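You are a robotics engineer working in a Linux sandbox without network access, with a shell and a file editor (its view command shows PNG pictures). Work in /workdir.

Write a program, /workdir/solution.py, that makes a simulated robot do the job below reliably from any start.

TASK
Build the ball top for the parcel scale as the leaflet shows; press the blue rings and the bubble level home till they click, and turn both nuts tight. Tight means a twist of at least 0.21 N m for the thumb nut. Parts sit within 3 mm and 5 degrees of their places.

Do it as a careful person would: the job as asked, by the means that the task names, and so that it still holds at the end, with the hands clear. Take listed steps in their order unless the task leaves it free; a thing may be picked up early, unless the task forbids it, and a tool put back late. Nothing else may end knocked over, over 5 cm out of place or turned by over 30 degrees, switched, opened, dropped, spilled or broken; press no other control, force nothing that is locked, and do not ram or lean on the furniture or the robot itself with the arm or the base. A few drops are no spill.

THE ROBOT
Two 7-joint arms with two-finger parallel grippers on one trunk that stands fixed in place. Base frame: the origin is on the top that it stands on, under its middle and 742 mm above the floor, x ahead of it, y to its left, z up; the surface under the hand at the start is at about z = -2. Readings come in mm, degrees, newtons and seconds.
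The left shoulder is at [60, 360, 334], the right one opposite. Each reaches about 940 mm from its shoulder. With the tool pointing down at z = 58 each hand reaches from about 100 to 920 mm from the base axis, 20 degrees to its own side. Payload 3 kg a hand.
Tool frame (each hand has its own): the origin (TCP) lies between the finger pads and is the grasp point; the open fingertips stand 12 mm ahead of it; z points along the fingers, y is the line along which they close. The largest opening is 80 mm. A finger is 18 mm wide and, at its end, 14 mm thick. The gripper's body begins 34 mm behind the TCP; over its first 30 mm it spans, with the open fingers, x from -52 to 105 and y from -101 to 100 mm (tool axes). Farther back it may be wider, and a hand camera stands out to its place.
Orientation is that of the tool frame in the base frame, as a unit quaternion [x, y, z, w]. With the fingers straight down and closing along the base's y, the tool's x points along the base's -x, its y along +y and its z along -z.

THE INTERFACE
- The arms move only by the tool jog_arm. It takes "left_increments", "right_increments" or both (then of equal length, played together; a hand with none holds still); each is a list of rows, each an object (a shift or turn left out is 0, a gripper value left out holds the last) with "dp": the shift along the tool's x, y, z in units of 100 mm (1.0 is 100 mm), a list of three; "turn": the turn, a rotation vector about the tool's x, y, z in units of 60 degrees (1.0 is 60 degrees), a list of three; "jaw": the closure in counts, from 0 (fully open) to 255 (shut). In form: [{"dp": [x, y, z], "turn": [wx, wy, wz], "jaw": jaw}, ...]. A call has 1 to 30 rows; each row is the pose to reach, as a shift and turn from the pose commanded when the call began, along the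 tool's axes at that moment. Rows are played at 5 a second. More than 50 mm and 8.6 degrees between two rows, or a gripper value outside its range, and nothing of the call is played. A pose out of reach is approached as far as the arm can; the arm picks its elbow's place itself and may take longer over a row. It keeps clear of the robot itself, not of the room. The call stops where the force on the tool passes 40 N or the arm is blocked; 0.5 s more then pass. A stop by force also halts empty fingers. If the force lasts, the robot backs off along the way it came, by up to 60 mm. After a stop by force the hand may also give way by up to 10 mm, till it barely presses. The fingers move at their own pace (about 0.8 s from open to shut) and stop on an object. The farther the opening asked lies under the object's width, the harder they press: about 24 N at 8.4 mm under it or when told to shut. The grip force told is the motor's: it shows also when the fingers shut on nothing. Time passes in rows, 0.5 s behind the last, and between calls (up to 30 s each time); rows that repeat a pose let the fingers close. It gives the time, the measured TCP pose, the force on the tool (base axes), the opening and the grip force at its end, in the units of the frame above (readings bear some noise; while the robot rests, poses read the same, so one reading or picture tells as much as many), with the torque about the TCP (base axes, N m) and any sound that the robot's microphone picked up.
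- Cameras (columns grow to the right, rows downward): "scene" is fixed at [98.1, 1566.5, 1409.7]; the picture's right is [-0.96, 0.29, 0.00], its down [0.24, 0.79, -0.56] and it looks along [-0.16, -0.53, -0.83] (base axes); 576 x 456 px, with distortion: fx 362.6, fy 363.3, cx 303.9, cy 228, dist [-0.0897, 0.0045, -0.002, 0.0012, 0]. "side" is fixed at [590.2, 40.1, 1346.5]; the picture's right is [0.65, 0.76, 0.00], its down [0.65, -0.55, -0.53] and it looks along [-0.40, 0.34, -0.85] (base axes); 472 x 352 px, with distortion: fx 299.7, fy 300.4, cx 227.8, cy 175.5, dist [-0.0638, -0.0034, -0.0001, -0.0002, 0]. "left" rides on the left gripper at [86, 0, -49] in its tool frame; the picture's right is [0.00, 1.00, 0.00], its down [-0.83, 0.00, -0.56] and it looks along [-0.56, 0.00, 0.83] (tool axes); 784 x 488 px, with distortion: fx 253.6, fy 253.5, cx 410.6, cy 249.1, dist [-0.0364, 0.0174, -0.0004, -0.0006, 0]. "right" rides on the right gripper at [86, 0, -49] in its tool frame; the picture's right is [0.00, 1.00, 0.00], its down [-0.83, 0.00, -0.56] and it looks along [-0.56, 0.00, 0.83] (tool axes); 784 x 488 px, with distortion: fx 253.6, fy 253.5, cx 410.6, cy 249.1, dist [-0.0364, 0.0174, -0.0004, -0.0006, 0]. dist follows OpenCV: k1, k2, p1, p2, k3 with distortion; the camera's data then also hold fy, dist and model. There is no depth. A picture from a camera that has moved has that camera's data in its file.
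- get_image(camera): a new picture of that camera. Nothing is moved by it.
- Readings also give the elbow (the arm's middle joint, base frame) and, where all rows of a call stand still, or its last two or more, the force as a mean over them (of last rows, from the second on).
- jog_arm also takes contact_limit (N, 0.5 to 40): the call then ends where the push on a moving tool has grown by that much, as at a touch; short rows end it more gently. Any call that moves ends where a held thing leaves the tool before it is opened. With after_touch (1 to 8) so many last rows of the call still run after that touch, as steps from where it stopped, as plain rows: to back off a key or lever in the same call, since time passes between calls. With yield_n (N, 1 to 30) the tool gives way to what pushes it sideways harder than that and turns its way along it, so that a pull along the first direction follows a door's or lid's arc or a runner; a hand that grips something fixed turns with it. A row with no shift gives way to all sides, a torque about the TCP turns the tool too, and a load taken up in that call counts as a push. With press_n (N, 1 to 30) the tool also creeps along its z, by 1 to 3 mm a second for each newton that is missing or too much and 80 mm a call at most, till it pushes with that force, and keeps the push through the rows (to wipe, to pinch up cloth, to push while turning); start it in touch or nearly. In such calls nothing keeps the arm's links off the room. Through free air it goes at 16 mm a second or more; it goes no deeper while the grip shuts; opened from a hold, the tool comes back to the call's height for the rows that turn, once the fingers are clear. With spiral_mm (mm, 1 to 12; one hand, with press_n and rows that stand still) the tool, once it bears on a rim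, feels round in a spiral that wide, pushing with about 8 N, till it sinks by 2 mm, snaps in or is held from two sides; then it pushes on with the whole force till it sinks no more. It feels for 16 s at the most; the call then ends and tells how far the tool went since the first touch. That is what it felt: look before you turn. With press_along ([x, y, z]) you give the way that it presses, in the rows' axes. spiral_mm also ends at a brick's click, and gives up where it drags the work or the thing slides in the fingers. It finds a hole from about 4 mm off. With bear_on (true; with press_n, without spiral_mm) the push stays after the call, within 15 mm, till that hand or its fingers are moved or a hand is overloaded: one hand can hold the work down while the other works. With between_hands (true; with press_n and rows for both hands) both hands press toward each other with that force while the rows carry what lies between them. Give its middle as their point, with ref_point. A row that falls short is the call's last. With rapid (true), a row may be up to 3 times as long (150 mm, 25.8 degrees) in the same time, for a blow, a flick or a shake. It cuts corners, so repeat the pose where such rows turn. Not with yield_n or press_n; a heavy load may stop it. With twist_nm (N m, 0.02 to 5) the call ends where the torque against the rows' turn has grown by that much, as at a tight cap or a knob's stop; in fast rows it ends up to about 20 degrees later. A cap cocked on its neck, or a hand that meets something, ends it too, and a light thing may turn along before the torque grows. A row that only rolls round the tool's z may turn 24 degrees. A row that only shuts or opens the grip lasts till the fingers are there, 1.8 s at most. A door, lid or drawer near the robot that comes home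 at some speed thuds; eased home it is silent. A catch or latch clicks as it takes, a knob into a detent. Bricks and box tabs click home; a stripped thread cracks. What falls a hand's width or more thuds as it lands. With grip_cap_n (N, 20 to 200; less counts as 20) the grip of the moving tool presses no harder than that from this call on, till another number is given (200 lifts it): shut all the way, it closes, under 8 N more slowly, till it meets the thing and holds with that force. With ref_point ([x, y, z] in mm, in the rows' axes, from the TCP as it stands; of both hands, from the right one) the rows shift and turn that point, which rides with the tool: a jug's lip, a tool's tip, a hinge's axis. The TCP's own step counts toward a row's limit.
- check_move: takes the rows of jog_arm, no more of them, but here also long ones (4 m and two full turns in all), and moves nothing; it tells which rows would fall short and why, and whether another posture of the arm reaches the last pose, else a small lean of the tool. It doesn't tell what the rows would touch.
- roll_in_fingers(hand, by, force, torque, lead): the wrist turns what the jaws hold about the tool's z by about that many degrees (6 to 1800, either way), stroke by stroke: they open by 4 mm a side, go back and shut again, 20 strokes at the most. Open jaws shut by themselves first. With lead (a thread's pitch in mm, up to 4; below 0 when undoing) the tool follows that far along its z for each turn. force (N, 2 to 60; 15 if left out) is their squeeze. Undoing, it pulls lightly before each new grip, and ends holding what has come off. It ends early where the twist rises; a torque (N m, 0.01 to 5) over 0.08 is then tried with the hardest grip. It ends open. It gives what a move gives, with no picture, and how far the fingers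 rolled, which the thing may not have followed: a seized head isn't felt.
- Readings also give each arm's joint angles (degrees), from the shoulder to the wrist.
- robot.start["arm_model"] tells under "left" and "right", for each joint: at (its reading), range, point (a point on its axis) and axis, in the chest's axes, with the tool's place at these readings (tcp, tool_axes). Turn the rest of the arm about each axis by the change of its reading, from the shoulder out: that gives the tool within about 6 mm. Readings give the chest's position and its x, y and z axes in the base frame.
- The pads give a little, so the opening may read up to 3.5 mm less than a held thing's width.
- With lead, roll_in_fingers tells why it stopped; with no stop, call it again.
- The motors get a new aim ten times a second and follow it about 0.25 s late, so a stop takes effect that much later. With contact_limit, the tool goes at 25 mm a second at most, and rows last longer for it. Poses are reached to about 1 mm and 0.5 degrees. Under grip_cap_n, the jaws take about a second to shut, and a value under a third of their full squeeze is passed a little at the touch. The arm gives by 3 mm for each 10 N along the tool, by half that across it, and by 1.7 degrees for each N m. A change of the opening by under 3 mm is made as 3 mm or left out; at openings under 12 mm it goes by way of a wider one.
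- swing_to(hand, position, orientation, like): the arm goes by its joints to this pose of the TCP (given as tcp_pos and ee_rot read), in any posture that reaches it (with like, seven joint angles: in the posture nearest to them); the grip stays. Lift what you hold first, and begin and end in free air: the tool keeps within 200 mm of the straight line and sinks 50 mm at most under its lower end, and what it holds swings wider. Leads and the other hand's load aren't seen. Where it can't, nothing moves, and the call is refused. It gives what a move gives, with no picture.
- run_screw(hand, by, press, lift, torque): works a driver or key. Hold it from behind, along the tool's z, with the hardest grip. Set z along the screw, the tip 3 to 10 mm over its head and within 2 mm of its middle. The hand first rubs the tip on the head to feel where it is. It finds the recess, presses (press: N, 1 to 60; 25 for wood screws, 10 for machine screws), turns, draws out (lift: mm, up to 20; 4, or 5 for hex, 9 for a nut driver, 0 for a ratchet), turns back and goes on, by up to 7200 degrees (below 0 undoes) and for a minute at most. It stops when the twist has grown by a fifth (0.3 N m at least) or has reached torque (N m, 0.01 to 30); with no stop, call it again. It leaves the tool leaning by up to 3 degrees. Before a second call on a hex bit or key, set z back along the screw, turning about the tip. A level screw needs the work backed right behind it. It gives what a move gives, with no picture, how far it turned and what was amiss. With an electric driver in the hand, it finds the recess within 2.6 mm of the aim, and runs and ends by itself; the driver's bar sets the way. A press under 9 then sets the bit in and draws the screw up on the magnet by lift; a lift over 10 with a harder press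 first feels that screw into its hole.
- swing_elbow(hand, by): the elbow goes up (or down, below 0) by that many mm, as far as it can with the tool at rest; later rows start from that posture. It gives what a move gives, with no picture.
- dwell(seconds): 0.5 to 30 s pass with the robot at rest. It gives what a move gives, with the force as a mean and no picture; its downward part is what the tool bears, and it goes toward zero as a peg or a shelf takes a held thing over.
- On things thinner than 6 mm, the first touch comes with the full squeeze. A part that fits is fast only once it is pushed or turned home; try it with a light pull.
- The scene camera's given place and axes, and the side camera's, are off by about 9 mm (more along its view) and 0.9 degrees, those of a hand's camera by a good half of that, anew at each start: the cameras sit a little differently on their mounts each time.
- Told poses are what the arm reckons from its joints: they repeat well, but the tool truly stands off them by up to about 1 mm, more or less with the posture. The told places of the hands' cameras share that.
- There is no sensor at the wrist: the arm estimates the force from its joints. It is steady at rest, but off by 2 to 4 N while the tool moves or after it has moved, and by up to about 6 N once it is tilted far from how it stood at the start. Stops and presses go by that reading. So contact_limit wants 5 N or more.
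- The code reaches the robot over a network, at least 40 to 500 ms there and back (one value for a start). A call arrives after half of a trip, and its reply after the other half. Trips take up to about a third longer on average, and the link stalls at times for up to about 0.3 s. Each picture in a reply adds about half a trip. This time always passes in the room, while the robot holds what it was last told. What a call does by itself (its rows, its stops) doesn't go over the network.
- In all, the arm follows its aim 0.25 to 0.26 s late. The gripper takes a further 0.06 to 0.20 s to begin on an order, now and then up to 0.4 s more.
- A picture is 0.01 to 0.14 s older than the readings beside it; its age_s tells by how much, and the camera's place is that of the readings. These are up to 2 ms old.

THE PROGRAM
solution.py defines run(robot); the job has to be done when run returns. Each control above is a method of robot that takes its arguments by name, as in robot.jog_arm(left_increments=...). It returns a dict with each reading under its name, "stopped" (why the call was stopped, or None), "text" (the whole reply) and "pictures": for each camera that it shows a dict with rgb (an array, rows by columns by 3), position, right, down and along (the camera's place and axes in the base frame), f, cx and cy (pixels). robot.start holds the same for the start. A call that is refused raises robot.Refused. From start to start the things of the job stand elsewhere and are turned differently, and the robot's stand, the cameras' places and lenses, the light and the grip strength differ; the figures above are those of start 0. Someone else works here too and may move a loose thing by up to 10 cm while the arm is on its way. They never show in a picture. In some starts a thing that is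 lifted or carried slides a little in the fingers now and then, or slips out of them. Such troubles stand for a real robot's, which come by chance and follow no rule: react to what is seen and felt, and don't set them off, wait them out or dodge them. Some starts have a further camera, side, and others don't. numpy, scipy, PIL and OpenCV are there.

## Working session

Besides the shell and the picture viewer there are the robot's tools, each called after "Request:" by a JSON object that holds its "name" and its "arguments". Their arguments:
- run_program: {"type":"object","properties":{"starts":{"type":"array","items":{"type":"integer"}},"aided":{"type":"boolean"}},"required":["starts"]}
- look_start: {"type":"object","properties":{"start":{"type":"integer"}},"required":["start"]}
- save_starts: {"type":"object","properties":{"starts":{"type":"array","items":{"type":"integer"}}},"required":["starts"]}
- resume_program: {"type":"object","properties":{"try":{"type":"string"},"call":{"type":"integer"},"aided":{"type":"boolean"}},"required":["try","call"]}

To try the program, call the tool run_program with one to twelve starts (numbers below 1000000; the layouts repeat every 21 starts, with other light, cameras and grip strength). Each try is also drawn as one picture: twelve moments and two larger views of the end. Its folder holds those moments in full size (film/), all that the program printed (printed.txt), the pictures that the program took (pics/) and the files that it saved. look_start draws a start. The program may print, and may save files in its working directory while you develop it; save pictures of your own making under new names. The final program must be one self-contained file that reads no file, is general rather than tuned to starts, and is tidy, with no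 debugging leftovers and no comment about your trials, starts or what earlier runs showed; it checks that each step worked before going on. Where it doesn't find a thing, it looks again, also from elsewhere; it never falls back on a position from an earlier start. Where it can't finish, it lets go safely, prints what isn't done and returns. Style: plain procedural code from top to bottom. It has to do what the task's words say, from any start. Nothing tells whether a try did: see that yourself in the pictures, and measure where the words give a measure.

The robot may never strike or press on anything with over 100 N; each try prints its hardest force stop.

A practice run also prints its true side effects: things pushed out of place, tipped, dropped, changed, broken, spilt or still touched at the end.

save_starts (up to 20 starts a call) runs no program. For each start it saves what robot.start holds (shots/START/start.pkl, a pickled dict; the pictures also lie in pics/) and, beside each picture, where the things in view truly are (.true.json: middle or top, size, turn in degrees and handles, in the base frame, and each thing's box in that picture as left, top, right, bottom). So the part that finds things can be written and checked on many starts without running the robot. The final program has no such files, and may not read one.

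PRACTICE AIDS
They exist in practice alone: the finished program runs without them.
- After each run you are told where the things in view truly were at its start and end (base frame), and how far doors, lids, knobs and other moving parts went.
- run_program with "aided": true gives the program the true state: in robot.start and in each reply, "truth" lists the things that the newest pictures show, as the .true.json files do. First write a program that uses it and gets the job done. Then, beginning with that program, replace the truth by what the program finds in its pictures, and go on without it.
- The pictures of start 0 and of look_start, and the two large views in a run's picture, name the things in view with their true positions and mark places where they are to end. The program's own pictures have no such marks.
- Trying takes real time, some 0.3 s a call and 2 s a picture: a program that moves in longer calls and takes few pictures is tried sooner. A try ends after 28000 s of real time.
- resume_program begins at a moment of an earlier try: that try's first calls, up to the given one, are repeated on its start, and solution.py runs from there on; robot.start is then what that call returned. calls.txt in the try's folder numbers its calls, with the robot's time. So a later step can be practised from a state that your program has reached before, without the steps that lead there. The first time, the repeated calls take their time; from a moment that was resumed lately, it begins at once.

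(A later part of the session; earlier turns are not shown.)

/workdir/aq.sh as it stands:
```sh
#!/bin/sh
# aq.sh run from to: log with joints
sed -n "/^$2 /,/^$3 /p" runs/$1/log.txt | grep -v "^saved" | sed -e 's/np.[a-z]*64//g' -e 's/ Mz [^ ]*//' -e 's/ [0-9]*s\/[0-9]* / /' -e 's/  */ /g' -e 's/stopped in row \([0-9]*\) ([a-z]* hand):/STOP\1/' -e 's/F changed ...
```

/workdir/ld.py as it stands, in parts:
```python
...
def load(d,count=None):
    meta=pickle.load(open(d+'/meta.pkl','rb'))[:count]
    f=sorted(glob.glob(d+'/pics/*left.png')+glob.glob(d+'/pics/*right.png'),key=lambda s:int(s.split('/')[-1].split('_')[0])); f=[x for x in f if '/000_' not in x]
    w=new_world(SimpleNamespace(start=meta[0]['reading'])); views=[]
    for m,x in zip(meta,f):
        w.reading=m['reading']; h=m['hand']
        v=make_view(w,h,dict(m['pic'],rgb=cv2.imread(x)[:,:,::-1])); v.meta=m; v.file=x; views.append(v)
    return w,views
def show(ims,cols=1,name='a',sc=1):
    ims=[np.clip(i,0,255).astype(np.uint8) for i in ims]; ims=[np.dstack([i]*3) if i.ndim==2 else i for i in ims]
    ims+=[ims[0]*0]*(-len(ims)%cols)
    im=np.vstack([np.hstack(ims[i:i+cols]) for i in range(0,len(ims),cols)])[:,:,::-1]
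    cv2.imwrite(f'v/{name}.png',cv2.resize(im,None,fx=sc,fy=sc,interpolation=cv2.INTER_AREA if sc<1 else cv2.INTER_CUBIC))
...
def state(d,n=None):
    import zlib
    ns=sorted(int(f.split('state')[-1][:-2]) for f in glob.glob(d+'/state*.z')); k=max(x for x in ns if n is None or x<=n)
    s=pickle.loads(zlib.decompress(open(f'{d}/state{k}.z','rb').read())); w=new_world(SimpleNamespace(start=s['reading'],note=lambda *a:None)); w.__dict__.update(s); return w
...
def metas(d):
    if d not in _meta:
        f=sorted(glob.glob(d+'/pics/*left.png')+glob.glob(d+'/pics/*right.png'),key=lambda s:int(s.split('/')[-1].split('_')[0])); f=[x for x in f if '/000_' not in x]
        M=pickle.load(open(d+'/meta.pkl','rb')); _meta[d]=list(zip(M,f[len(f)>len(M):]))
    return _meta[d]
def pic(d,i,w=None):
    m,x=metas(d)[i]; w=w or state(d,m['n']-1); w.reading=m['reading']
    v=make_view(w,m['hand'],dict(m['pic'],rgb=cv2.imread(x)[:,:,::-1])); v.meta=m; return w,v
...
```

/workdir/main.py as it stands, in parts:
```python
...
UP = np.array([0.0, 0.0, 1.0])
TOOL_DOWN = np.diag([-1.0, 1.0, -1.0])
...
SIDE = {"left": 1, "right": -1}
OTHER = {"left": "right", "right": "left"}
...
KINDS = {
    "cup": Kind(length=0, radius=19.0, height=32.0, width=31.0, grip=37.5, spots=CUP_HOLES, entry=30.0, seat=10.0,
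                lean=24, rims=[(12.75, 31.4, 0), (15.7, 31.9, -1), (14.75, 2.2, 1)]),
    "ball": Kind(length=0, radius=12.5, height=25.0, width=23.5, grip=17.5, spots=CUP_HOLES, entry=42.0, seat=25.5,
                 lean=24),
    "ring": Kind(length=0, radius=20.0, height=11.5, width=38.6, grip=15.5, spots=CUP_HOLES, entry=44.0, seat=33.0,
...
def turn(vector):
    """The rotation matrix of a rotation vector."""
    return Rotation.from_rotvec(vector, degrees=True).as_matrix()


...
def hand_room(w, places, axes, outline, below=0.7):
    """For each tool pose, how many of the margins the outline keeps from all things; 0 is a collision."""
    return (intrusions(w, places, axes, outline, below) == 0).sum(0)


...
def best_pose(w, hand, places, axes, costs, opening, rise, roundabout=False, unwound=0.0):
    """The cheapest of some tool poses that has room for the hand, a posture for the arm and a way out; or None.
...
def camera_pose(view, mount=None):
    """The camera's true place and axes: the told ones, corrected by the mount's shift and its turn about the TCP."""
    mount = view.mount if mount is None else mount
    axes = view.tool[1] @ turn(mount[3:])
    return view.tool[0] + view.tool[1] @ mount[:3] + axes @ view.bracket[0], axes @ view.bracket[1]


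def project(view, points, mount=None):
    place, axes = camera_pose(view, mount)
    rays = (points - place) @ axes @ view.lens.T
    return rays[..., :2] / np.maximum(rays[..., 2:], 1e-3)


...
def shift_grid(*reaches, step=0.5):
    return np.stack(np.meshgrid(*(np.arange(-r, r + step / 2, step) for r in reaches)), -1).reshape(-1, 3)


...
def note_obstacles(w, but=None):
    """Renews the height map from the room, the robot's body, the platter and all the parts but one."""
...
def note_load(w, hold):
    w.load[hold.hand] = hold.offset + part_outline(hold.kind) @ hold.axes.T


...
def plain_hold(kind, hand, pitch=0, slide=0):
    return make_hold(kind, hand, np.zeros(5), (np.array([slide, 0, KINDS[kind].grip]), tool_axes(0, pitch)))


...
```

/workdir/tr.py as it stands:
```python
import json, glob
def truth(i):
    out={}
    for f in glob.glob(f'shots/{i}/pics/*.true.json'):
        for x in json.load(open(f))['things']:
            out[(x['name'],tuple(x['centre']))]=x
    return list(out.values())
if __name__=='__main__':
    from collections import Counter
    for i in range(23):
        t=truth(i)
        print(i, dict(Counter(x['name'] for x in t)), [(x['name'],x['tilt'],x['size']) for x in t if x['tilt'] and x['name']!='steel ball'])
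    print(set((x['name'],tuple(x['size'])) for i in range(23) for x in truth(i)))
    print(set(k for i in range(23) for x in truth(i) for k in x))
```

```bash
cd /workdir && cat > t88.py <<'E'
import glob,re,collections
C=collections.Counter(); H=collections.defaultdict(list)
for f in sorted(glob.glob('runs/0[3-5]*/log.txt')):
    kind=None
    for l in open(f):
        if l.startswith('STEP'): kind=l.split()[1]
        m=re.search(r'conta=(\d+)',l); op=re.search(r' op ([\d.]+)',l)
        if 'snap' in l or 'click' in l: C[kind,m and m[1],round(float(op[1])/5)*5]+=1
        h=re.search(r'limit at (\d+)',l)
        if h: H[kind,m and m[1],round(float(op[1])/5)*5].append(int(h[1]))
for k in sorted(C,key=str): print(k,C[k])
for k in H: print(k,sorted(H[k]))
E
python t88.py; sh aq.sh 050_start2 372 402 220
```

```text
('level', '12', 20) 5
('level', '20', 0) 1
('level', '20', 20) 22
('level', '30', 20) 6
('ring', '12', 40) 10
('ring', '20', 40) 114
('ring', '30', 25) 2
('ring', '30', 40) 58
('ring', '6', 40) 2
('ring', None, 40) 1
('ring', '30', 40) [40, 40, 41, 41, 42, 42, 43, 43, 43, 43, 43, 44, 46, 46, 48, 48, 48, 49, 50, 52, 53, 54, 54, 55, 57, 58, 59, 62, 88]
('level', '30', 20) [42, 50, 52]
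('nut', None, 25) [43]
('nut', None, 30) [52, 53]
('cup', None, 50) [51]
('cup', None, 30) [40]
('ring', '20', 40) [40]
('ring', None, 50) [40, 80]
(None, None, 80) [188]
('ball', '6', 35) [40]
('nut', None, 65) [40]
('ball', None, 70) [43]
('nut', None, 0) [55]
('ring', '30', 25) [41, 42, 42, 42, 42, 42, 42, 42, 42]
372 l [462.5 415.2 68.6] F [0 0 0] op 24.6 q [-8 12 0 154 0 14 89] 
373 l [462.8 416.4 61.1] F [0 1 6] op 24.8 q [-8 13 0 154 0 13 89] 
374 l conta=6 [463.2 416.4 61.1] F [0 0 3] op 24.8 q [-8 13 0 154 0 13 89] STOP3 touch
375 l conta=12 [463.3 416. 61.1] F [0 0 3] op 24.6 q [-8 13 0 154 0 13 89] STOP6 touch
376 l conta=20 [463.3 416.2 61.3] F [1 0 4] op 24.6 q [-8 13 0 154 1 13 89] STOP8 touch
377 l conta=30 [463.2 415.9 60.2] F [-4 -2 28] op 25.8 q [-8 13 0 154 1 13 88] 
 fingertips False [0.8 0.3 8.3]
378 l [462. 415.6 100.7] F [-1 0 0] op 24.6 q [-7 5 -1 155 1 20 89] 
379 l [462.1 415.7 100.5] F [-1 0 0] op 80.0 q [-7 5 -1 155 1 20 89] 
380 swing l [510.3 416.2 207.9] F [-1 4 -1] op 80.0 q [-11 6 4 128 0 68 0] dq 4
381 pic 96 left
382 swing l [453.5 442.4 231.1] F [0 2 -1] op 80.0 q [-10 -16 0 152 -6 45 -70] dq 1
383 pic 97 left
384 swing l [416.6 428.5 236.8] F [0 1 0] op 80.0 q [-12 -24 1 159 0 45 -29] dq 1
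385 pic 98 left
386 swing l [422.4 381.7 236.3] F [0 2 0] op 80.0 q [-4 -24 0 159 0 45 29] dq 0
387 pic 99 left
388 swing l [461.7 377.5 230.8] F [-1 1 0] op 80.0 q [-4 -16 0 152 6 45 70] dq 1
389 pic 100 left
 platter 0.83 [0. -0.8 -0.2 -0.1]
 spotted ring -5 [(277.0, 288.0, 0.88)] [('ring', [276.0, 287.0, -5.0, 0.0, -0.0], 1.0)]
 spotted stray ring -5 [(709.0, 668.0, 0.3)] []
 looked about 5 ['ring'] []
 check ring (0, -8) 0.54
390 l [461.5 377.4 230.8] F [-1 1 0] op 48.1 q [-4 -16 0 152 6 45 70] 
391 swing l [462.3 414.9 104.7] F [0 1 1] op 48.1 q [-8 4 0 155 1 21 89] dq 1
392 pic 101 left
 platter 0.77 [-0.1 0.8 0.4 0.]
393 l [462.6 415.4 68.3] F [-1 2 1] op 48.1 q [-8 12 0 154 1 14 88] 
394 l [462.5 415.4 68.4] F [-1 2 1] op 25.1 q [-8 12 0 154 1 14 88] 
395 l [462.1 415.4 60.8] F [-1 2 5] op 25.3 q [-7 13 -1 154 -1 13 90] 
396 l conta=6 [462.6 415. 61.] F [0 2 3] op 25.1 q [-7 13 -1 154 -1 13 90] STOP5 touch
397 l conta=12 [462.6 415.1 61.] F [0 2 3] op 25.1 q [-7 13 -1 154 -1 13 90] STOP6 touch
398 l conta=20 [462.9 415.9 60.] F [-5 1 20] op 25.8 q [-7 13 -1 154 0 13 90] 
399 l conta=30 [464. 415.7 61.] F [1 1 6] op 25.1 q [-8 13 0 153 0 14 89] STOP10 F passed its limit at 41 N 
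 fingertips False [1.7 0.1 9.]
400 l [461.3 415.5 99.9] F [0 2 -2] op 25.1 q [-7 5 -1 155 -1 19 90] 
401 l [461.4 415.5 99.7] F [0 2 -2] op 79.8 q [-7 5 -1 155 -1 19 90] 
402 swing l [509.2 416.6 208.] F [-1 2 -2] op 79.8 q [-11 6 4 128 0 68 0] dq 4
```

```bash
cd /workdir && sh aq.sh 050_start2 623 700 250 | grep -v "swing"
```

```text
623 l [469.1 545.1 103.3] F [-1 1 0] op 0.0 q [-26 10 2 147 -1 23 -171] 
623 INJECT l [468.9 545.1 103.6] left the tool
FAILED
624 l [469. 545. 103.5] F [0 0 0] op 80.0 q [-26 10 2 147 -1 23 -170] 
626 pic 153 left
628 pic 154 left
630 pic 155 left
632 pic 156 left
634 pic 157 left
 platter 0.83 [0.6 -0.2 -0.2 -0.1]
 spotted fallen level -5 [(318.0, 615.0, 1.0), (327.0, 616.0, 1.0), (325.0, 624.0, 0.89), (310.0, 630.0, 0.44), (652.0, 707.0, 0.35)] [('upturned level', [317.0, 616.0, -5.0, -0.0, -0.0], 1.22), ('fallen level', [315.0, 621.0, -5.0, 483.0, 0.0], 0.76
 looked about 5 [] [('ring', -400.0, 1400.0, 0.0, 0.0)]
STEP Ulevel (0, -63) [317.2 615.8 -5.4] left 10.3 False 32.0 pitch 0 [0 0 22 0 120] 0 [(5), (5)] [0. 0. 80.]
635 l [472. 510.6 230.3] F [-1 0 0] op 31.5 q [-24 -9 3 146 6 45 69] 
637 pic 158 left
 seen again upturned level 0.31 0.75 [-0.7 1. -0.]
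638 l [316.8 616.8 47.4] F [0 1 1] op 31.5 q [-38 12 -5 161 8 7 69] 
639 l [316.6 616.7 39.4] F [1 2 0] op 31.5 q [-39 14 -4 160 8 6 69] 
640 l conta=6 [316.6 617.2 16.2] F [0 2 0] op 31.5 q [-41 19 -1 159 10 2 68] 
641 l [316.6 617.1 16.4] F [1 1 0] op 18.9 q [-41 19 -1 159 10 2 68] 
642 l [316.3 617.4 97.2] F [-1 0 -1] op 18.9 q [-34 1 -11 163 0 17 75] 
644 r [228.3 -228. 671.9] F [2 -1 1] op 60.0 q [37 -45 0 105 0 120 0] 
650 l [469.6 85.8 33.2] F [0 1 1] op 18.9 q [31 26 2 137 -3 17 -174] 
651 l conta=6 [469.4 86.2 16.6] F [0 1 1] op 18.9 q [31 29 2 136 -4 16 -173] STOP10 touch
652 l [469.4 86.2 16.6] F [0 1 0] op 27.8 q [31 29 2 136 -4 16 -173] 
653 l [469.1 86.1 97.6] F [0 1 0] op 27.8 q [29 16 5 139 -3 26 -174] 
STEP Ulevel (0, -63) [469.5 86.2 -4.9] left 10.1 False 32.0 pitch 0 [0 0 22 0 0] 0 [(5), (5)] [0. 0. 80.]
654 l [469.2 85.9 97.5] F [0 1 0] op 31.7 q [29 16 5 139 -3 26 -174] 
656 pic 159 left
 seen again upturned level 0.15 0.71 [-0.1 0.2 -0.]
657 l [469.6 87. 47.7] F [0 1 0] op 31.7 q [31 24 2 138 -3 19 -174] 
658 l [469.2 85.6 38.9] F [1 1 1] op 31.7 q [31 25 2 137 -3 18 -174] 
659 l conta=6 [469.5 85.7 17.2] F [1 0 2] op 31.7 q [31 28 2 136 -4 15 -174] 
660 l [469.4 85.7 17.3] F [1 0 2] op 18.9 q [31 28 2 136 -4 15 -174] 
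661 l [469.1 86.1 97.2] F [-1 1 -1] op 18.9 q [29 16 5 139 -3 25 -174] 
667 r [228.3 -227.9 671.9] F [2 0 2] op 60.0 q [37 -45 0 105 0 120 0] 
673 l [444.9 61. 33.9] F [0 1 0] op 18.9 q [35 25 2 138 -4 17 -169] 
674 l conta=6 [445.4 60.8 17.] F [-1 1 2] op 18.9 q [35 28 2 137 -4 15 -169] STOP9 touch
675 l [445.1 60.6 16.9] F [0 0 1] op 27.8 q [35 28 2 137 -4 15 -169] 
676 l [444.5 60.7 98.] F [0 1 -1] op 27.8 q [33 15 5 140 -3 25 -170] 
STEP Ulevel (0, -63) [445.1 61.1 -4.9] left 10.1 False 32.0 pitch 0 [0 0 22 0 0] 0 [(5), (5)] [0. 0. 80.]
677 l [444.7 60.6 98.] F [0 1 -1] op 31.7 q [33 15 5 140 -3 25 -170] 
679 pic 160 left
 seen again upturned level 0.14 0.67 [0.8 -0. -0.]
680 l [445.8 61.2 47.3] F [0 1 1] op 31.7 q [35 23 2 138 -3 19 -170] 
681 l [446.2 60.4 39.3] F [0 1 2] op 31.7 q [35 24 2 138 -3 18 -170] 
682 l conta=6 [446.3 60.7 16.9] F [0 1 1] op 31.7 q [35 28 2 137 -4 15 -169] 
683 l [446.3 60.7 17.] F [-1 1 1] op 18.9 q [34 28 3 137 -4 15 -170] 
684 l [446. 61.4 97.2] F [-1 0 -1] op 18.9 q [35 15 3 140 -1 25 -172] 
689 r [228.3 -227.9 671.9] F [1 -1 2] op 60.0 q [37 -45 0 105 0 120 0] 
691 l [469.4 86.1 32.9] F [0 1 0] op 18.9 q [33 26 1 137 0 17 4] 
692 l conta=6 [469.4 86.1 17.1] F [0 1 2] op 18.9 q [33 28 1 136 -1 16 4] STOP9 touch
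693 l [469.4 86.1 17.] F [0 1 1] op 27.8 q [33 28 1 136 0 16 4] 
694 l [468.8 86. 98.4] F [-1 1 -1] op 27.8 q [32 16 1 139 0 26 4] 
STEP Ulevel (0, -63) [469.8 85.8 -4.9] left 20.1 False 32.0 pitch 0 [0 0 22 0 0] 0 [(5), (5)] [0. 0. 80.]
695 l [468.9 86. 98.3] F [-2 1 -2] op 31.7 q [32 16 1 139 0 26 4] 
697 pic 161 left
 seen again upturned level 0.42 0.75 [-0.8 0.2 0.]
698 l [469.2 86.6 47.] F [-1 1 0] op 31.7 q [32 24 1 138 -1 19 4] 
699 l [468.7 85.7 39.5] F [-1 1 1] op 31.7 q [33 25 0 137 -2 18 5] 
700 l conta=6 [468.5 85.8 16.6] F [0 1 1] op 31.7 q [33 28 0 136 -2 15 6] 
```

```bash
cd /workdir && sh aq.sh 050_start2 642 650 250; sh aq.sh 050_start2 661 673 250; echo; sh aq.sh 050_start11 725 800 200 | grep -v "pic\|platter" | sed -n 8,60p
```

```text
642 l [316.3 617.4 97.2] F [-1 0 -1] op 18.9 q [-34 1 -11 163 0 17 75] 
643 swing l [320.1 0.4 390.4] F [0 1 0] op 18.9 q [50 -31 -12 162 115 58 -50] dq 0
644 r [228.3 -228. 671.9] F [2 -1 1] op 60.0 q [37 -45 0 105 0 120 0] 
645 swing l [334.4 11.5 309.8] F [-1 -1 0] op 18.9 q [44 -22 -8 157 92 52 -76] dq 2
646 swing l [360.9 37.5 240.4] F [0 1 0] op 18.9 q [42 -12 -5 152 69 45 -101] dq 2
647 swing l [396.9 66.2 186.4] F [0 2 0] op 18.9 q [40 -3 -5 148 46 39 -126] dq 0
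648 swing l [436.2 85.1 141.] F [-1 1 1] op 18.9 q [39 6 -4 144 23 32 -151] dq 2
649 swing l [469.4 86.2 97.7] F [0 1 1] op 18.9 q [32 16 2 139 -2 26 -175] dq 2
650 l [469.6 85.8 33.2] F [0 1 1] op 18.9 q [31 26 2 137 -3 17 -174] 
661 l [469.1 86.1 97.2] F [-1 1 -1] op 18.9 q [29 16 5 139 -3 25 -174] 
662 swing l [441.9 85.2 143.7] F [0 2 -1] op 18.9 q [30 6 4 144 20 30 -149] dq 4
663 swing l [404.3 67.9 190.1] F [1 2 0] op 18.9 q [30 -3 5 148 45 37 -126] dq 10
664 swing l [367.7 39.3 245.3] F [1 2 -1] op 18.9 q [45 -13 -9 152 67 43 -101] dq 1
665 swing l [338.2 11.3 313.3] F [0 2 -2] op 18.9 q [51 -22 -13 157 91 49 -76] dq 1
666 swing l [320.4 -0.1 390.5] F [-1 1 -1] op 18.9 q [56 -32 -17 161 115 55 -52] dq 2
667 r [228.3 -227.9 671.9] F [2 0 2] op 60.0 q [37 -45 0 105 0 120 0] 
668 swing l [331.5 6.8 311.9] F [0 0 2] op 18.9 q [51 -22 -12 157 92 49 -76] dq 1
669 swing l [354.7 29.1 243.5] F [0 1 1] op 18.9 q [48 -13 -10 153 69 43 -100] dq 0
670 swing l [386.4 52.4 189.5] F [0 1 0] op 18.9 q [47 -4 -9 148 45 37 -123] dq 2
671 swing l [419.9 64.6 142.9] F [-1 2 1] op 18.9 q [46 6 -8 144 24 31 -149] dq 4
672 swing l [445.2 60.6 98.7] F [-1 1 1] op 18.9 q [36 15 2 140 -2 25 -171] dq 2
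673 l [444.9 61. 33.9] F [0 1 0] op 18.9 q [35 25 2 138 -4 17 -169] 

733 swing l [460. 352.7 235.2] F [2 1 2] op 79.6 q [0 -17 2 153 0 44 28] dq 2
735 swing l [499.1 344.5 229.8] F [-1 0 0] op 79.6 q [-1 -9 2 145 6 45 69] dq 3
 spotted upturned nut -5 [(551.0, 391.0, 0.76)] [('upturned nut', [549.0, 392.0, -5.0, -0.0, -0.0], 0.81)]
 looked about 5 [] [('stray level', 796.0, 560.0, -5.0, 0.62)]
STEP Unut (90, 70) [549.5 392.4 -5.] left 22.6 False 41.0 pitch 12 [0 0 20 0 328] 0 [(1), (3)] [0. 0. 80.]
737 l [499. 344.5 230.1] F [0 0 0] op 41.6 q [-1 -9 2 145 6 45 69] 
738 swing l [549.3 392.5 94.7] F [1 0 1] op 41.6 q [-3 19 1 132 -11 40 -26] dq 0
 seen again upturned nut 0.56 0.56 [1.2 -1.7 0.]
740 l [550. 391. 73.4] F [2 0 0] op 41.6 q [-3 22 0 131 -11 38 -25] 
741 l [550.6 391.2 65.5] F [0 0 0] op 41.6 q [-3 23 0 131 -11 37 -24] 
742 l conta=6 [550.3 390.6 14.8] F [0 0 -1] op 41.6 q [-2 30 0 129 -12 31 -23] 
743 l [550.4 390.6 14.9] F [0 0 -1] op 27.8 q [-2 30 0 129 -12 31 -23] 
744 l [550.1 391.2 94.6] F [0 2 -1] op 27.6 q [-3 19 1 132 -10 40 -25] 
745 swing l [319.8 0. 389.5] F [1 -2 -1] op 27.8 q [51 -31 -13 161 115 57 -51] dq 2
746 r [211.7 -209.3 672.4] F [0 2 -2] op 60.0 q [44 -45 0 105 0 120 0] 
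747 swing l [488.9 164.8 95.2] F [1 0 0] op 27.6 q [25 17 0 134 -2 41 -4] dq 0
748 l [489. 164.3 30.9] F [1 1 0] op 27.6 q [25 26 0 133 -2 33 -4] 
749 l conta=6 [489. 164.4 14.7] F [2 1 0] op 27.8 q [25 29 0 132 -2 31 -4] STOP8 touch
750 l [489. 164.4 14.6] F [2 0 0] op 36.8 q [25 29 0 132 -2 31 -4] 
751 l [488.1 165. 95.4] F [2 -1 -1] op 36.8 q [24 17 0 134 -2 41 -4] 
STEP Unut (90, 70) [489.1 164.3 -5.3] left 10.2 False 41.0 pitch 0 [0 0 16 0 0] 0 [(5), (5)] [0. 0. 80.]
752 l [488.4 164.9 95.3] F [1 0 -1] op 40.7 q [24 17 0 134 -2 41 -4] 
753 swing l [488.6 164.5 89.8] F [1 0 -1] op 40.7 q [24 14 1 143 -1 23 -5] dq 1
 seen again upturned nut 1.0 0.85 [1.4 0.6 0.]
755 l [490.2 165.3 46.7] F [1 0 0] op 40.7 q [23 22 1 141 -1 17 -5] 
756 l [490.5 164.7 38.8] F [2 -1 0] op 40.7 q [23 23 1 141 -1 16 -5] 
757 l conta=6 [490.9 164.9 10.3] F [1 0 0] op 40.7 q [23 28 1 140 -1 12 -5] 
758 l [490.8 165. 10.4] F [1 0 0] op 27.8 q [23 28 1 140 -1 12 -5] 
759 l [490.5 164.7 90.4] F [2 0 -2] op 27.8 q [22 15 2 143 0 23 -6] 
760 swing l [320.5 -0.1 390.4] F [-1 -2 1] op 27.8 q [66 -34 -27 161 113 50 -54] dq 3
761 r [211.7 -209.3 672.4] F [1 2 -2] op 60.0 q [44 -45 0 105 0 120 0] 
762 swing r [320.3 -117.9 389.9] F [-1 0 -2] op 60.0 q [31 -46 -18 172 91 68 50] dq 1
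763 r conta=10 [320.5 -18.3 390.6] F [0 1 -2] op 60.0 q [42 -33 -7 164 113 61 42] 
764 r [320.5 -17.8 390.5] F [2 0 -2] op 28.1 q [42 -33 -7 164 113 61 42] 
765 l [320.3 -0.3 390.] F [0 -2 0] op 59.8 q [66 -34 -27 161 113 50 -54] 
766 l [319.4 100.5 390.1] F [-2 -1 1] op 59.8 q [53 -50 -33 171 90 52 -42] 
767 swing l [274. 360.4 672.1] F [2 0 -2] op 59.8 q [0 -45 0 105 0 120 0] dq 0
768 swing r [489. 164.3 93.] F [0 2 -1] op 27.8 q [51 40 0 97 0 43 80] dq 0
769 r [489.1 164.8 28.5] F [1 1 -2] op 27.8 q [51 47 0 95 0 38 80] 
770 r conta=6 [488.8 164.9 13.1] F [2 0 -1] op 27.8 q [51 49 0 94 0 37 80] STOP9 touch
771 r [488.8 165. 13.1] F [2 0 -2] op 36.8 q [51 49 0 94 0 37 80] 
772 r [489. 164.7 93.6] F [1 2 -1] op 36.8 q [51 40 0 97 0 43 80] 
STEP nut (90, 70) [488.7 165. -5.3] left 10.5 True 41.0 pitch 0 [0 0 18 0 70] 0 [(5), (5)] [0. 0. 80.]
773 swing r [195.4 -194.3 672.6] F [1 1 -3] op 36.8 q [50 -45 0 105 0 120 -1] dq 1
774 l [273.7 360.2 672.5] F [1 0 0] op 40.9 q [0 -45 0 105 0 120 0] 
775 swing l [431.5 320.3 561.9] F [1 1 1] op 40.9 q [6 -30 0 114 0 96 16] dq 1
776 swing l [521.9 259.5 410.3] F [1 1 1] op 40.9 q [11 -16 1 124 0 72 32] dq 1
777 swing l [538.4 201. 244.7] F [2 -1 0] op 40.9 q [13 -1 6 134 0 47 48] dq 6
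778 swing l [489.2 165.3 93.3] F [0 0 0] op 40.9 q [24 14 0 143 0 23 65] dq 1
 seen again nut 0.78 0.88 [0.8 -0.6 -0.]
780 l [489.4 164.7 46.4] F [0 -1 0] op 40.9 q [24 22 0 142 0 17 65] 
781 l [490.4 164.3 39.2] F [1 0 1] op 40.9 q [24 23 0 141 0 16 65] 
782 l conta=6 [489.8 164.3 12.3] F [0 1 1] op 40.9 q [24 28 0 140 0 13 65] 
```

```bash
cd /workdir && cat > t89.py <<'E'
from ld import *
import copy
for d,n in (('050_start2',623),('050_start11',725),('050_start3',515)):
  w=state('runs/'+d,n); note_obstacles(w); print(d,w.wall,w.platter)
  for giver in SIDE:
    taker=OTHER[giver]; w.load={h:np.zeros((0,3)) for h in SIDE}
    hold=plain_hold('upturned level',giver); kind='level'; note_load(w,hold)
    w.reading=dict(w.reading); w.reading[taker+'_joint angles']=[0,-45,0,105,0,120,0]; w.reading[giver+'_joint angles']=[29,16,5,139,-3,26,-60]
    w.reading[taker+'_tcp_pos']=[274,360*SIDE[taker],672]
    for z in (200,290,380,470):
      out=[]
      for x in (260,320,380,440,500):
        places=np.array([[x,0,z]],float); sideways=np.array([turn([-90*SIDE[giver],0,0])@TOOL_DOWN])
        both=np.vstack([w.load[giver], shift_grid(120, 80, 280, step=40)]); cr=5-hand_room(w,places,sideways,both)[0]
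        offer=best_pose(w,giver,places,sideways,np.zeros(1),80,10); plan=None
        if offer:
            v=copy.copy(w); v.reading={**w.reading,giver+'_joint angles':offer.joints}
            place,axes=offer.place+offer.out,offer.axes
            along, across, top = (axes @ hold.axes).T
            middle = place + axes @ hold.offset + KINDS[hold.kind].height / 2 * top
            taken = plain_hold(kind, taker)
            ways=[(across, -top), (-across, -top)]
            axes = np.array([np.c_[x, np.cross(z, x), z] @ taken.axes.T for x, z in ways])
            grasps = middle - axes @ (taken.offset + KINDS[kind].height / 2 * taken.axes[:, 2])
            plan = best_pose(v, taker, grasps - 100 * axes[:, :, 2] - 10 * UP, axes, np.zeros(len(axes)), 60, 10)
        out.append(f"{cr} {offer.cost if offer else -1:5.1f} {plan.cost if plan else -1:5.1f}")
      print(giver,z,' | '.join(out))
E
python t89.py
```

```text
050_start2 (array([ 0.85, -0.53]), np.float64(586.1414206301645)) [468.68 411.01  25.32 237.21   0.  ]
left 200 5   6.8  -1.0 | 5   3.9  -1.0 | 5   4.9  -1.0 | 5   2.2  -1.0 | 5   2.0  -1.0
left 290 1  10.3  -1.0 | 5   5.3  -1.0 | 5   2.1  -1.0 | 5   3.6  -1.0 | 5   1.5  -1.0
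left 380 0   8.5  -1.0 | 0   4.9  -1.0 | 2   1.7   2.4 | 5   1.5  -1.0 | 5   1.3  -1.0
left 470 0   4.9   7.7 | 0   1.4   5.1 | 2   1.1   1.2 | 5   4.0  -1.0 | 5   1.0  -1.0
right 200 5   8.7  -1.0 | 5   5.3   6.0 | 5  -1.0  -1.0 | 5  -1.0  -1.0 | 5  -1.0  -1.0
right 290 1   9.7  -1.0 | 5   5.4   7.6 | 5   4.5   2.6 | 5  -1.0  -1.0 | 5  -1.0  -1.0
right 380 0   8.2  -1.0 | 0   5.0   7.5 | 2   4.6   2.4 | 5   3.4   2.1 | 5  -1.0  -1.0
right 470 0   4.9   7.8 | 0   4.4   5.1 | 2   4.1   1.2 | 5   4.0   1.1 | 5  -1.0  -1.0
050_start11 (array([ 0.86, -0.51]), np.float64(570.6089687198332)) [489.08 489.62  24.64 240.97   0.  ]
left 200 5   6.8  -1.0 | 5   3.9  -1.0 | 5   3.8  -1.0 | 5   2.6  -1.0 | 5  13.8  -1.0
left 290 1  10.2  -1.0 | 5   5.4  -1.0 | 5   2.0  -1.0 | 5   1.9  -1.0 | 5   1.8  -1.0
left 380 0   8.3  -1.0 | 0   4.9  -1.0 | 5   1.5   2.5 | 5   1.4  -1.0 | 5   1.3  -1.0
left 470 0   4.9   7.7 | 0   1.4   5.1 | 5   1.8   2.4 | 5   1.1  -1.0 | 5   1.1  -1.0
right 200 5   8.8  -1.0 | 5   5.5   6.0 | 5  -1.0  -1.0 | 5  -1.0  -1.0 | 5  -1.0  -1.0
right 290 1   9.9  -1.0 | 5   5.3  -1.0 | 5   4.6   2.6 | 5  -1.0  -1.0 | 5  -1.0  -1.0
right 380 0   8.1  -1.0 | 0   4.9   7.6 | 5   4.6   2.5 | 5   3.9   1.3 | 5  -1.0  -1.0
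right 470 0   4.9   7.8 | 0   4.5   5.1 | 5   3.9   2.3 | 5   3.9   1.1 | 5  -1.0  -1.0
050_start3 (array([ 1.  , -0.03]), np.float64(731.8565513190363)) [287.33 132.44  25.44 174.04  -0.  ]
left 200 0   6.9  -1.0 | 0   3.9   6.0 | 0   4.9   1.8 | 1   2.4   1.6 | 5   1.8   1.6
left 290 0  10.1  -1.0 | 0   5.3   7.6 | 0   2.1   2.6 | 0   1.9   1.4 | 1   1.7   1.6
left 380 0   8.1  -1.0 | 0   4.9  -1.0 | 0   1.8   2.5 | 0   1.5   2.1 | 0   1.4   1.2
left 470 0   4.9  -1.0 | 0   1.4   5.1 | 0   1.2   1.2 | 0   1.1   2.3 | 0   1.1   1.9
right 200 0   7.6  -1.0 | 0   5.1   6.0 | 0   3.7   1.7 | 1   2.3   1.6 | 5   1.8   1.6
right 290 0  10.0  -1.0 | 0   5.3   8.1 | 0   2.2   2.6 | 0   1.9   1.6 | 1   1.6   1.4
right 380 0   9.0  -1.0 | 0   4.9  -1.0 | 0   1.5   2.5 | 0   1.4   1.2 | 0   1.3   1.6
right 470 0   4.9   7.6 | 0   1.4   5.1 | 0   1.1   2.4 | 0   1.1   1.2 | 0   1.0   1.1
```

```bash
cd /workdir && sh aq.sh 050_start3 515 651 280 | grep -v "swing\| pic" | cut -c1-330
```

```text
515 r [298.3 219.9 100.4] F [0 0 1] op 0.0 q [65 32 3 110 -3 38 -21] 
515 INJECT r [298.2 219.8 100.] left the tool
FAILED
518 l [274. 359.8 672.2] F [0 -1 1] op 79.8 q [0 -45 0 105 0 120 0] 
 platter 0.94 [-0.4 0. -0.7 -0.]
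 spotted level -5 [(544.0, -34.0, 0.71)] [('level', [544.0, -32.0, -5.0, -0.0, -0.0], 0.41)]
 spotted fallen level -5 [(234.0, 329.0, 1.0), (246.0, 321.0, 1.0), (245.0, 333.0, 1.0), (236.0, 344.0, 0.77), (65.0, 28.0, 0.71)] [('fallen level', [231.0, 328.0, -5.0, 216.0, 0.0], 1.01), ('fallen level', [231.0, 328.0, -5.0, 215.0, 0.0], 0.96), ('fallen level', [231.0, 328.0, 
 looked about 5 [] []
STEP Flevel (0, -63) [230.7 328.3 -5.3] right 49.7 False 32.0 pitch 0 [0 3 16 -3 0] 0 [(5), (4)] [80. 0. 80.]
530 r [274.3 -359.8 672.] F [1 -1 0] op 31.9 q [0 -45 0 105 0 120 0] 
 seen again fallen level 0.52 0.28 [2.8 1.4 -0.1 0.1 -0.]
534 r conta=10 [235.1 327.7 50.2] F [1 -1 0] op 31.9 q [67 50 10 88 -8 42 -136] 
535 r [235.3 327.3 43.1] F [1 0 0] op 31.9 q [67 50 10 88 -8 41 -136] 
536 r conta=6 [235.7 327.4 10.6] F [1 -1 0] op 31.9 q [67 54 10 86 -9 39 -136] 
537 r [235.7 327.4 10.7] F [1 -1 0] op 19.6 q [67 54 10 86 -9 39 -136] 
538 r [235.6 327.3 50.9] F [0 -1 0] op 19.6 q [68 50 9 88 -8 42 -137] 
539 r [312.6 326.8 90.8] F [0 -1 0] op 19.6 q [61 49 10 81 -7 49 -143] 
541 r [336.9 256.8 27.5] F [1 -1 0] op 19.6 q [66 47 0 95 0 38 -24] 
542 r conta=6 [337.4 257.6 10.] F [1 -1 1] op 19.6 q [66 50 0 94 0 37 -24] STOP9 touch
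543 r [337.4 257.7 9.9] F [1 -1 1] op 27.4 q [66 50 0 94 0 37 -24] 
544 r [337.1 257.2 93.] F [-1 0 0] op 27.4 q [66 40 0 97 0 43 -24] 
STEP Flevel (0, -63) [337.4 257.9 -5.2] left 25.2 False 32.0 pitch -33 [0 0 21 0 180] 0 [(4), (4)] [0. 0. 80.]
547 l [211.2 208.6 672.5] F [-1 -1 0] op 32.2 q [45 -45 0 105 0 120 0] 
 seen again fallen level 0.48 0.24 [1. 4.4 0.1 -0.1 -0.]
551 l [338.7 262.1 50.] F [-2 -1 1] op 32.2 q [21 7 -8 164 89 33 -164] 
552 l [337.9 262.2 41.2] F [-2 -1 1] op 32.2 q [21 10 -8 163 91 33 -166] 
553 l conta=6 [338.2 262.5 15.8] F [-1 0 1] op 32.2 q [21 16 -8 160 97 34 -173] 
554 l [338.2 262.5 15.8] F [-1 0 1] op 19.3 q [21 16 -8 160 97 34 -173] 
555 l [337.6 262.8 96.2] F [-2 -1 0] op 19.3 q [20 -6 -8 169 75 32 -149] 
557 l [342.6 -52.1 30.6] F [-1 0 1] op 19.3 q [55 47 1 95 -3 84 -2] 
558 l conta=6 [342.6 -52.5 13.6] F [0 1 2] op 19.3 q [55 49 1 94 -3 83 -1] STOP9 touch
559 l [342.5 -52.5 13.5] F [0 1 2] op 28.3 q [55 49 1 94 -3 83 -1] 
560 l [342.5 -51.8 95.9] F [1 -1 0] op 28.3 q [55 39 2 98 -3 89 -2] 
STEP level (0, -63) [337.1 -43. -5.2] left 3.1 True 32.0 pitch 0 [0 0 25 0 0] 0 [(5), (5)] [0. 0. 80.]
561 l [342.5 -51.7 95.4] F [0 -1 0] op 32.2 q [55 39 2 98 -3 89 -2] 
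 seen again level 0.0 0.36 [-1.4 4.5 0.]
564 l [337. -42.7 99.9] F [-1 0 0] op 32.2 q [55 15 0 140 0 25 -4] 
FAILED
565 l [337. -42.7 99.8] F [-1 0 0] op 80.1 q [55 15 0 140 0 25 -4] 
 platter 0.85 [-0.3 0. 0.2 -0.1]
 spotted level -5 [(543.0, -32.0, 0.61)] [('level', [540.0, -29.0, -5.0, 0.0, -0.0], 0.42)]
 spotted fallen level -5 [(339.0, -41.0, 1.0), (347.0, -39.0, 0.94), (587.0, -121.0, 0.9), (572.0, -122.0, 0.66), (332.0, -31.0, 0.54)] [('upturned level', [335.0, -40.0, -5.0, -0.0, -0.0], 0.95), ('fallen level', [340.0, -39.0, -5.0, 34.0, -0.0], 0.84), ('fallen level', [576.0, 
 looked about 5 [] []
STEP Ulevel (0, -63) [335.1 -40.3 -5.1] left 20.2 False 32.0 pitch 0 [0 0 22 0 20] 0 [(5), (5)] [0. 0. 80.]
576 l [303.2 -51.7 229.3] F [-1 1 0] op 32.2 q [51 -3 8 138 6 46 68] 
 seen again upturned level 0.68 0.87 [0.8 -0.5 0.]
579 l [335.7 -41.1 46.5] F [0 -1 1] op 32.2 q [55 23 0 139 0 18 75] 
580 l [335.8 -40.8 39.7] F [-1 -1 1] op 32.2 q [55 24 0 138 0 17 75] 
581 l conta=6 [336.5 -40.8 16.7] F [0 0 2] op 32.2 q [55 28 0 137 0 14 75] 
582 l [336.1 -40.9 16.7] F [-1 -1 2] op 18.5 q [56 28 0 137 0 15 75] 
583 l [335.6 -40.5 96.6] F [-1 -1 0] op 18.5 q [56 15 0 140 0 25 76] 
586 r [274. -359.8 672.6] F [0 -1 0] op 59.4 q [0 -45 0 105 0 120 0] 
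588 r conta=10 [318.5 -25.9 210.3] F [1 -2 0] op 59.4 q [16 2 12 163 117 83 13] 
589 r [318.6 -26.1 210.8] F [-1 -2 -1] op 19.3 q [16 2 12 163 117 83 13] 
590 l [319.9 0.2 210.2] F [-2 0 -2] op 59.9 q [-60 96 58 164 -43 -17 10] 
591 l [320. 99.9 210.1] F [-3 2 -1] op 59.9 q [-64 77 49 152 -118 -30 86] 
600 r [387.1 -16.9 35.3] F [1 0 0] op 19.3 q [44 24 2 140 -3 16 -102] 
601 r conta=6 [386.4 -17.4 18.9] F [1 -1 0] op 19.3 q [44 26 2 140 -4 14 -101] STOP10 touch
602 r [386.4 -17.3 18.9] F [1 -1 0] op 28.3 q [44 26 2 140 -4 14 -101] 
603 r [386.4 -17.5 101.] F [1 -1 0] op 28.3 q [41 13 5 142 -2 25 -102] 
STEP level (0, -63) [386.3 -17.4 -5.1] left 3.2 True 32.0 pitch 0 [0 0 25 0 100] 0 [(5), (5)] [0. 0. 80.]
605 l [273.7 360.6 672.2] F [0 0 1] op 31.9 q [0 -45 0 105 0 120 0] 
 seen again level 0.0 0.5 [-1.8 1.3 -0.]
608 l [385.8 -17.2 100.1] F [-1 -1 1] op 31.9 q [48 16 2 138 -1 26 -60] 
FAILED
609 l [385.8 -17.2 100.1] F [-1 -1 1] op 80.1 q [48 16 2 138 -1 26 -60] 
 platter 0.78 [-0.1 0.1 -0. 0.]
 spotted level -5 [(542.0, -33.0, 0.58)] [('level', [540.0, -29.0, -5.0, 0.0, -0.0], 0.41)]
 spotted fallen level -5 [(381.0, -16.0, 1.0), (392.0, -19.0, 1.0), (391.0, -9.0, 1.0), (587.0, -122.0, 0.73), (403.0, -14.0, 0.51)] [('upturned level', [383.0, -16.0, -5.0, -0.0, 0.0], 0.97), ('fallen level', [382.0, -21.0, -5.0, 242.0, 0.0], 0.86), ('fallen level', [382.0, -21.
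 looked about 5 [] []
STEP Ulevel (0, -63) [382.9 -15.8 -5.4] left 20.8 False 32.0 pitch 0 [0 0 22 0 317] 0 [(4), (5)] [0. 0. 80.]
620 l [353.6 -29.3 230.1] F [-1 0 2] op 31.9 q [49 -2 3 136 5 46 69] 
 seen again upturned level 0.41 0.61 [-1.1 0.4 -0.]
623 l [381.8 -15. 46.5] F [-2 -2 1] op 31.9 q [30 25 16 136 -20 21 22] 
624 l [382. -15.1 39.2] F [-2 -1 0] op 31.9 q [30 26 16 136 -21 19 22] 
625 l conta=6 [382.4 -15.2 17.2] F [-2 -2 1] op 31.9 q [32 30 13 135 -23 17 24] 
626 l [382.4 -15.2 17.2] F [-2 -2 1] op 19.3 q [32 30 13 135 -23 17 24] 
627 l [381.8 -15.4 96.7] F [-1 -1 0] op 19.3 q [26 17 22 138 -14 26 17] 
630 r [274. -359.8 672.4] F [1 0 1] op 60.2 q [0 -45 0 105 0 120 0] 
632 r conta=10 [319.8 -27.6 210.2] F [1 -4 -1] op 60.2 q [16 2 12 163 116 83 13] 
633 r [321.2 -28.2 210.3] F [6 -2 -1] op 17.4 q [16 2 12 163 117 83 12] 
634 l [316.8 -0.2 210.5] F [-2 0 -1] op 59.4 q [-60 96 58 164 -42 -17 11] STOP1 the held thing left the tool; cp is now the measured one
635 l [317.7 100.4 210.3] F [-3 0 -1] op 59.4 q [-64 77 49 152 -119 -30 88] 
FAILED
640 l [275. 359.6 672.] F [-1 -1 0] op 80.1 q [0 -45 0 105 0 120 0] 
 platter 0.84 [-0.1 -0. -0. 0.1]
 spotted level -5 [(543.0, -32.0, 0.65)] [('level', [542.0, -28.0, -5.0, -0.0, -0.0], 0.52)]
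 looked about 5 [] [('level', 542.0, -28.0, -5.0, 0.52)]
GAVEUP level no level is in sight and in reach
```

```bash
cd /workdir && sh aq.sh 050_start11 583 596 600 | grep -v "swing"; cat > t90.py <<'E'
from ld import *
d='runs/'+sys.argv[1]; a,b=int(sys.argv[3]),int(sys.argv[4]); last=None
for i,(m,x) in enumerate(metas(d)):
    if a<=m['n']<=b:
        t=[{k:v for k,v in t.items() if k not in('box','name')} for t in m['truth'] or [] if sys.argv[2] in str(t.get('name',t))]
        t=[{k:v for k,v in x.items() if 'box' not in k} for x in t]
        if t and t!=last: print(i,m['n'],t); last=t
E
python t90.py 050_start3 level 500 660; python t90.py 050_start11 level 570 600
```

```text
583 l [470.1 521.8 102.2] F [2 0 0] op 0.0 q [-20 9 -1 148 1 23 79] 
583 INJECT l [470.1 521.9 102.1] left the tool
FAILED
584 l [470.1 521.8 102.1] F [2 0 0] op 79.8 q [-20 9 -1 148 1 23 79] 
586 pic 131 left
588 pic 132 left
590 pic 133 left
592 pic 134 left
594 pic 135 left
 platter 0.92 [0.4 -0. 0. -0.1]
 spotted level -5 [(604.0, 263.0, 0.72)] [('level', [607.0, 266.0, -5.0, -0.0, 0.0], 0.51)]
 looked about 5 [] [('level', 607.0, 266.0, -5.0, 0.51)]
GAVEUP level no level is in sight and in reach
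STEP bar (0, 70) [712.8 592.7 -4.9] left 4.4 True 32.0 pitch 0 [0 1 22 -5 0] 0 [(5), (3)] [0. 0. 80.]
596 l [264.7 422.7 672.5] F [1 0 -1] op 32.2 q [-17 -45 0 105 0 120 0] 
```

```bash
cd /workdir && cat t87.py; python - <<'E'
import pickle
M=pickle.load(open('runs/050_start3/meta.pkl','rb'))
for m in M[112:116]: print(m['n'],str(m['truth'])[:700])
E
```

```text
from t83 import *
ims=[]
for d in sorted(glob.glob(f'runs/{sys.argv[1]}*')):
    L=open(d+'/log.txt').read().split('\n')
    for i,l in enumerate(L):
        if 'INJECT' in l:
            p=np.array(l[l.index('[')+1:l.index(']')].split(),float); k=[x for x in L[:i] if x.startswith('STEP')][-1].split()[1]
            ids=[int(x.split()[2]) for x in L[i:] if ' pic ' in x]; end=[j for j in range(i,len(L)) if L[j].startswith('saved') or j==len(L)-1][0]
            steps=[x.split()[1] for x in L[i:end] if x.startswith(('STEP','GAVEUP'))]; bad=any(x.startswith('GAVE') for x in L[i:end])
            w,v=pic(d,ids[0]); im=np.ascontiguousarray(np.clip(flatten(v,make_chart(p,75,.75),w.bench+20)[0][:200,:200]*1.3,0,255).astype(np.uint8))
            cv2.putText(im,f'{d[14:]} {k} {l.split()[0]} p{ids[0]}',(2,14),0,.5,(255,0,0) if bad else (0,90,0),1); ims.append(im); print(d[14:],k,l.split()[0],ids[0],p,steps,bad)
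show(ims,7)
522 [{'name': 'ball top platter', 'centre': [287.0, 132.0, 28.0], 'size': [240.0, 170.0, 67.0], 'yaw': 174.0, 'tilt': 0, 'foot_top_z': [-5.0, 62.0]}, {'name': 'ball cup', 'centre': [373.0, 175.0, 21.0], 'size': [38.0, 38.0, 32.0], 'yaw': -1.0, 'tilt': 0, 'foot_top_z': [5.0, 37.0]}, {'name': 'steel ball', 'centre': [365.0, 104.0, 33.0], 'size': [25.0, 25.0, 25.0], 'yaw': -13.0, 'tilt': 3, 'foot_top_z': [20.0, 47.0]}, {'name': 'ball cup', 'centre': [288.0, 140.0, 21.0], 'size': [38.0, 38.0, 32.0], 'yaw': -124.0, 'tilt': 0, 'foot_top_z': [5.0, 37.0]}, {'name': 'steel ball', 'centre': [289.0, 140.0, 33.0], 'size': [25.0, 25.0, 25.0], 'yaw': 39.0, 'tilt': 13, 'foot_top_z': [17.0, 49.0]}, {'name': 'ba
524 [{'name': 'ball top platter', 'centre': [287.0, 132.0, 28.0], 'size': [240.0, 170.0, 67.0], 'yaw': 174.0, 'tilt': 0, 'foot_top_z': [-5.0, 62.0]}, {'name': 'ball cup', 'centre': [373.0, 175.0, 21.0], 'size': [38.0, 38.0, 32.0], 'yaw': -1.0, 'tilt': 0, 'foot_top_z': [5.0, 37.0]}, {'name': 'steel ball', 'centre': [365.0, 104.0, 33.0], 'size': [25.0, 25.0, 25.0], 'yaw': -13.0, 'tilt': 3, 'foot_top_z': [20.0, 47.0]}, {'name': 'ball cup', 'centre': [288.0, 140.0, 21.0], 'size': [38.0, 38.0, 32.0], 'yaw': -124.0, 'tilt': 0, 'foot_top_z': [5.0, 37.0]}, {'name': 'steel ball', 'centre': [289.0, 140.0, 33.0], 'size': [25.0, 25.0, 25.0], 'yaw': 39.0, 'tilt': 13, 'foot_top_z': [17.0, 49.0]}, {'name': 'ba
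526 [{'name': 'ball top platter', 'centre': [287.0, 132.0, 28.0], 'size': [240.0, 170.0, 67.0], 'yaw': 174.0, 'tilt': 0, 'foot_top_z': [-5.0, 62.0]}, {'name': 'ball cup', 'centre': [373.0, 175.0, 21.0], 'size': [38.0, 38.0, 32.0], 'yaw': -1.0, 'tilt': 0, 'foot_top_z': [5.0, 37.0]}, {'name': 'steel ball', 'centre': [365.0, 104.0, 33.0], 'size': [25.0, 25.0, 25.0], 'yaw': -13.0, 'tilt': 3, 'foot_top_z': [20.0, 47.0]}, {'name': 'ball cup', 'centre': [288.0, 140.0, 21.0], 'size': [38.0, 38.0, 32.0], 'yaw': -124.0, 'tilt': 0, 'foot_top_z': [5.0, 37.0]}, {'name': 'steel ball', 'centre': [289.0, 140.0, 33.0], 'size': [25.0, 25.0, 25.0], 'yaw': 39.0, 'tilt': 13, 'foot_top_z': [17.0, 49.0]}, {'name': 'ba
528 [{'name': 'ball top platter', 'centre': [287.0, 132.0, 28.0], 'size': [240.0, 170.0, 67.0], 'yaw': 174.0, 'tilt': 0, 'foot_top_z': [-5.0, 62.0]}, {'name': 'ball cup', 'centre': [373.0, 175.0, 21.0], 'size': [38.0, 38.0, 32.0], 'yaw': -1.0, 'tilt': 0, 'foot_top_z': [5.0, 37.0]}, {'name': 'steel ball', 'centre': [365.0, 104.0, 33.0], 'size': [25.0, 25.0, 25.0], 'yaw': -13.0, 'tilt': 3, 'foot_top_z': [20.0, 47.0]}, {'name': 'ball cup', 'centre': [288.0, 140.0, 21.0], 'size': [38.0, 38.0, 32.0], 'yaw': -124.0, 'tilt': 0, 'foot_top_z': [5.0, 37.0]}, {'name': 'steel ball', 'centre': [289.0, 140.0, 33.0], 'size': [25.0, 25.0, 25.0], 'yaw': 39.0, 'tilt': 13, 'foot_top_z': [17.0, 49.0]}, {'name': 'ba
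```

```bash
cd /workdir && cat > t91.py <<'E'
from ld import *
d='runs/'+sys.argv[1]; x,y,h=map(float,sys.argv[2].split(',')); ims=[]
ns=[m['n'] for m,_ in metas(d)]
for n in sys.argv[3:]:
    a,b=(n.split('-')*2)[:2]
    for i,k in enumerate(ns):
        if int(a)<=k<=int(b):
            w,v=pic(d,i); P=np.array([x,y,w.bench+10]); c=project(v,P[None])[0]; r=int(h*253/np.linalg.norm(camera_pose(v)[0]-P))
            im=cv2.resize(cv2.getRectSubPix(np.ascontiguousarray(np.clip(v.rgb,0,255).astype(np.uint8)),(2*r,2*r),tuple(map(float,c))),(240,240),interpolation=cv2.INTER_CUBIC)
            cv2.putText(im,f'{k} p{i}',(2,14),0,.5,(255,0,0),1); ims.append(im)
show(ims,min(6,len(ims)),sys.argv[0] and __import__('os').environ.get('O','a'))
E
O=b python t91.py 050_start3 231,328,35 519-533; O=c python t91.py 050_start3 337,-42,35 563-575;  O=d python t91.py 050_start3 383,-16,35 607-619; python - <<'E'
import cv2,numpy as np
cv2.imwrite('/workdir/v/a.png',np.vstack([cv2.imread(f'/workdir/v/{x}.png')[:240,:1440] for x in 'bcd']))
E
```

```text
(no output)
```

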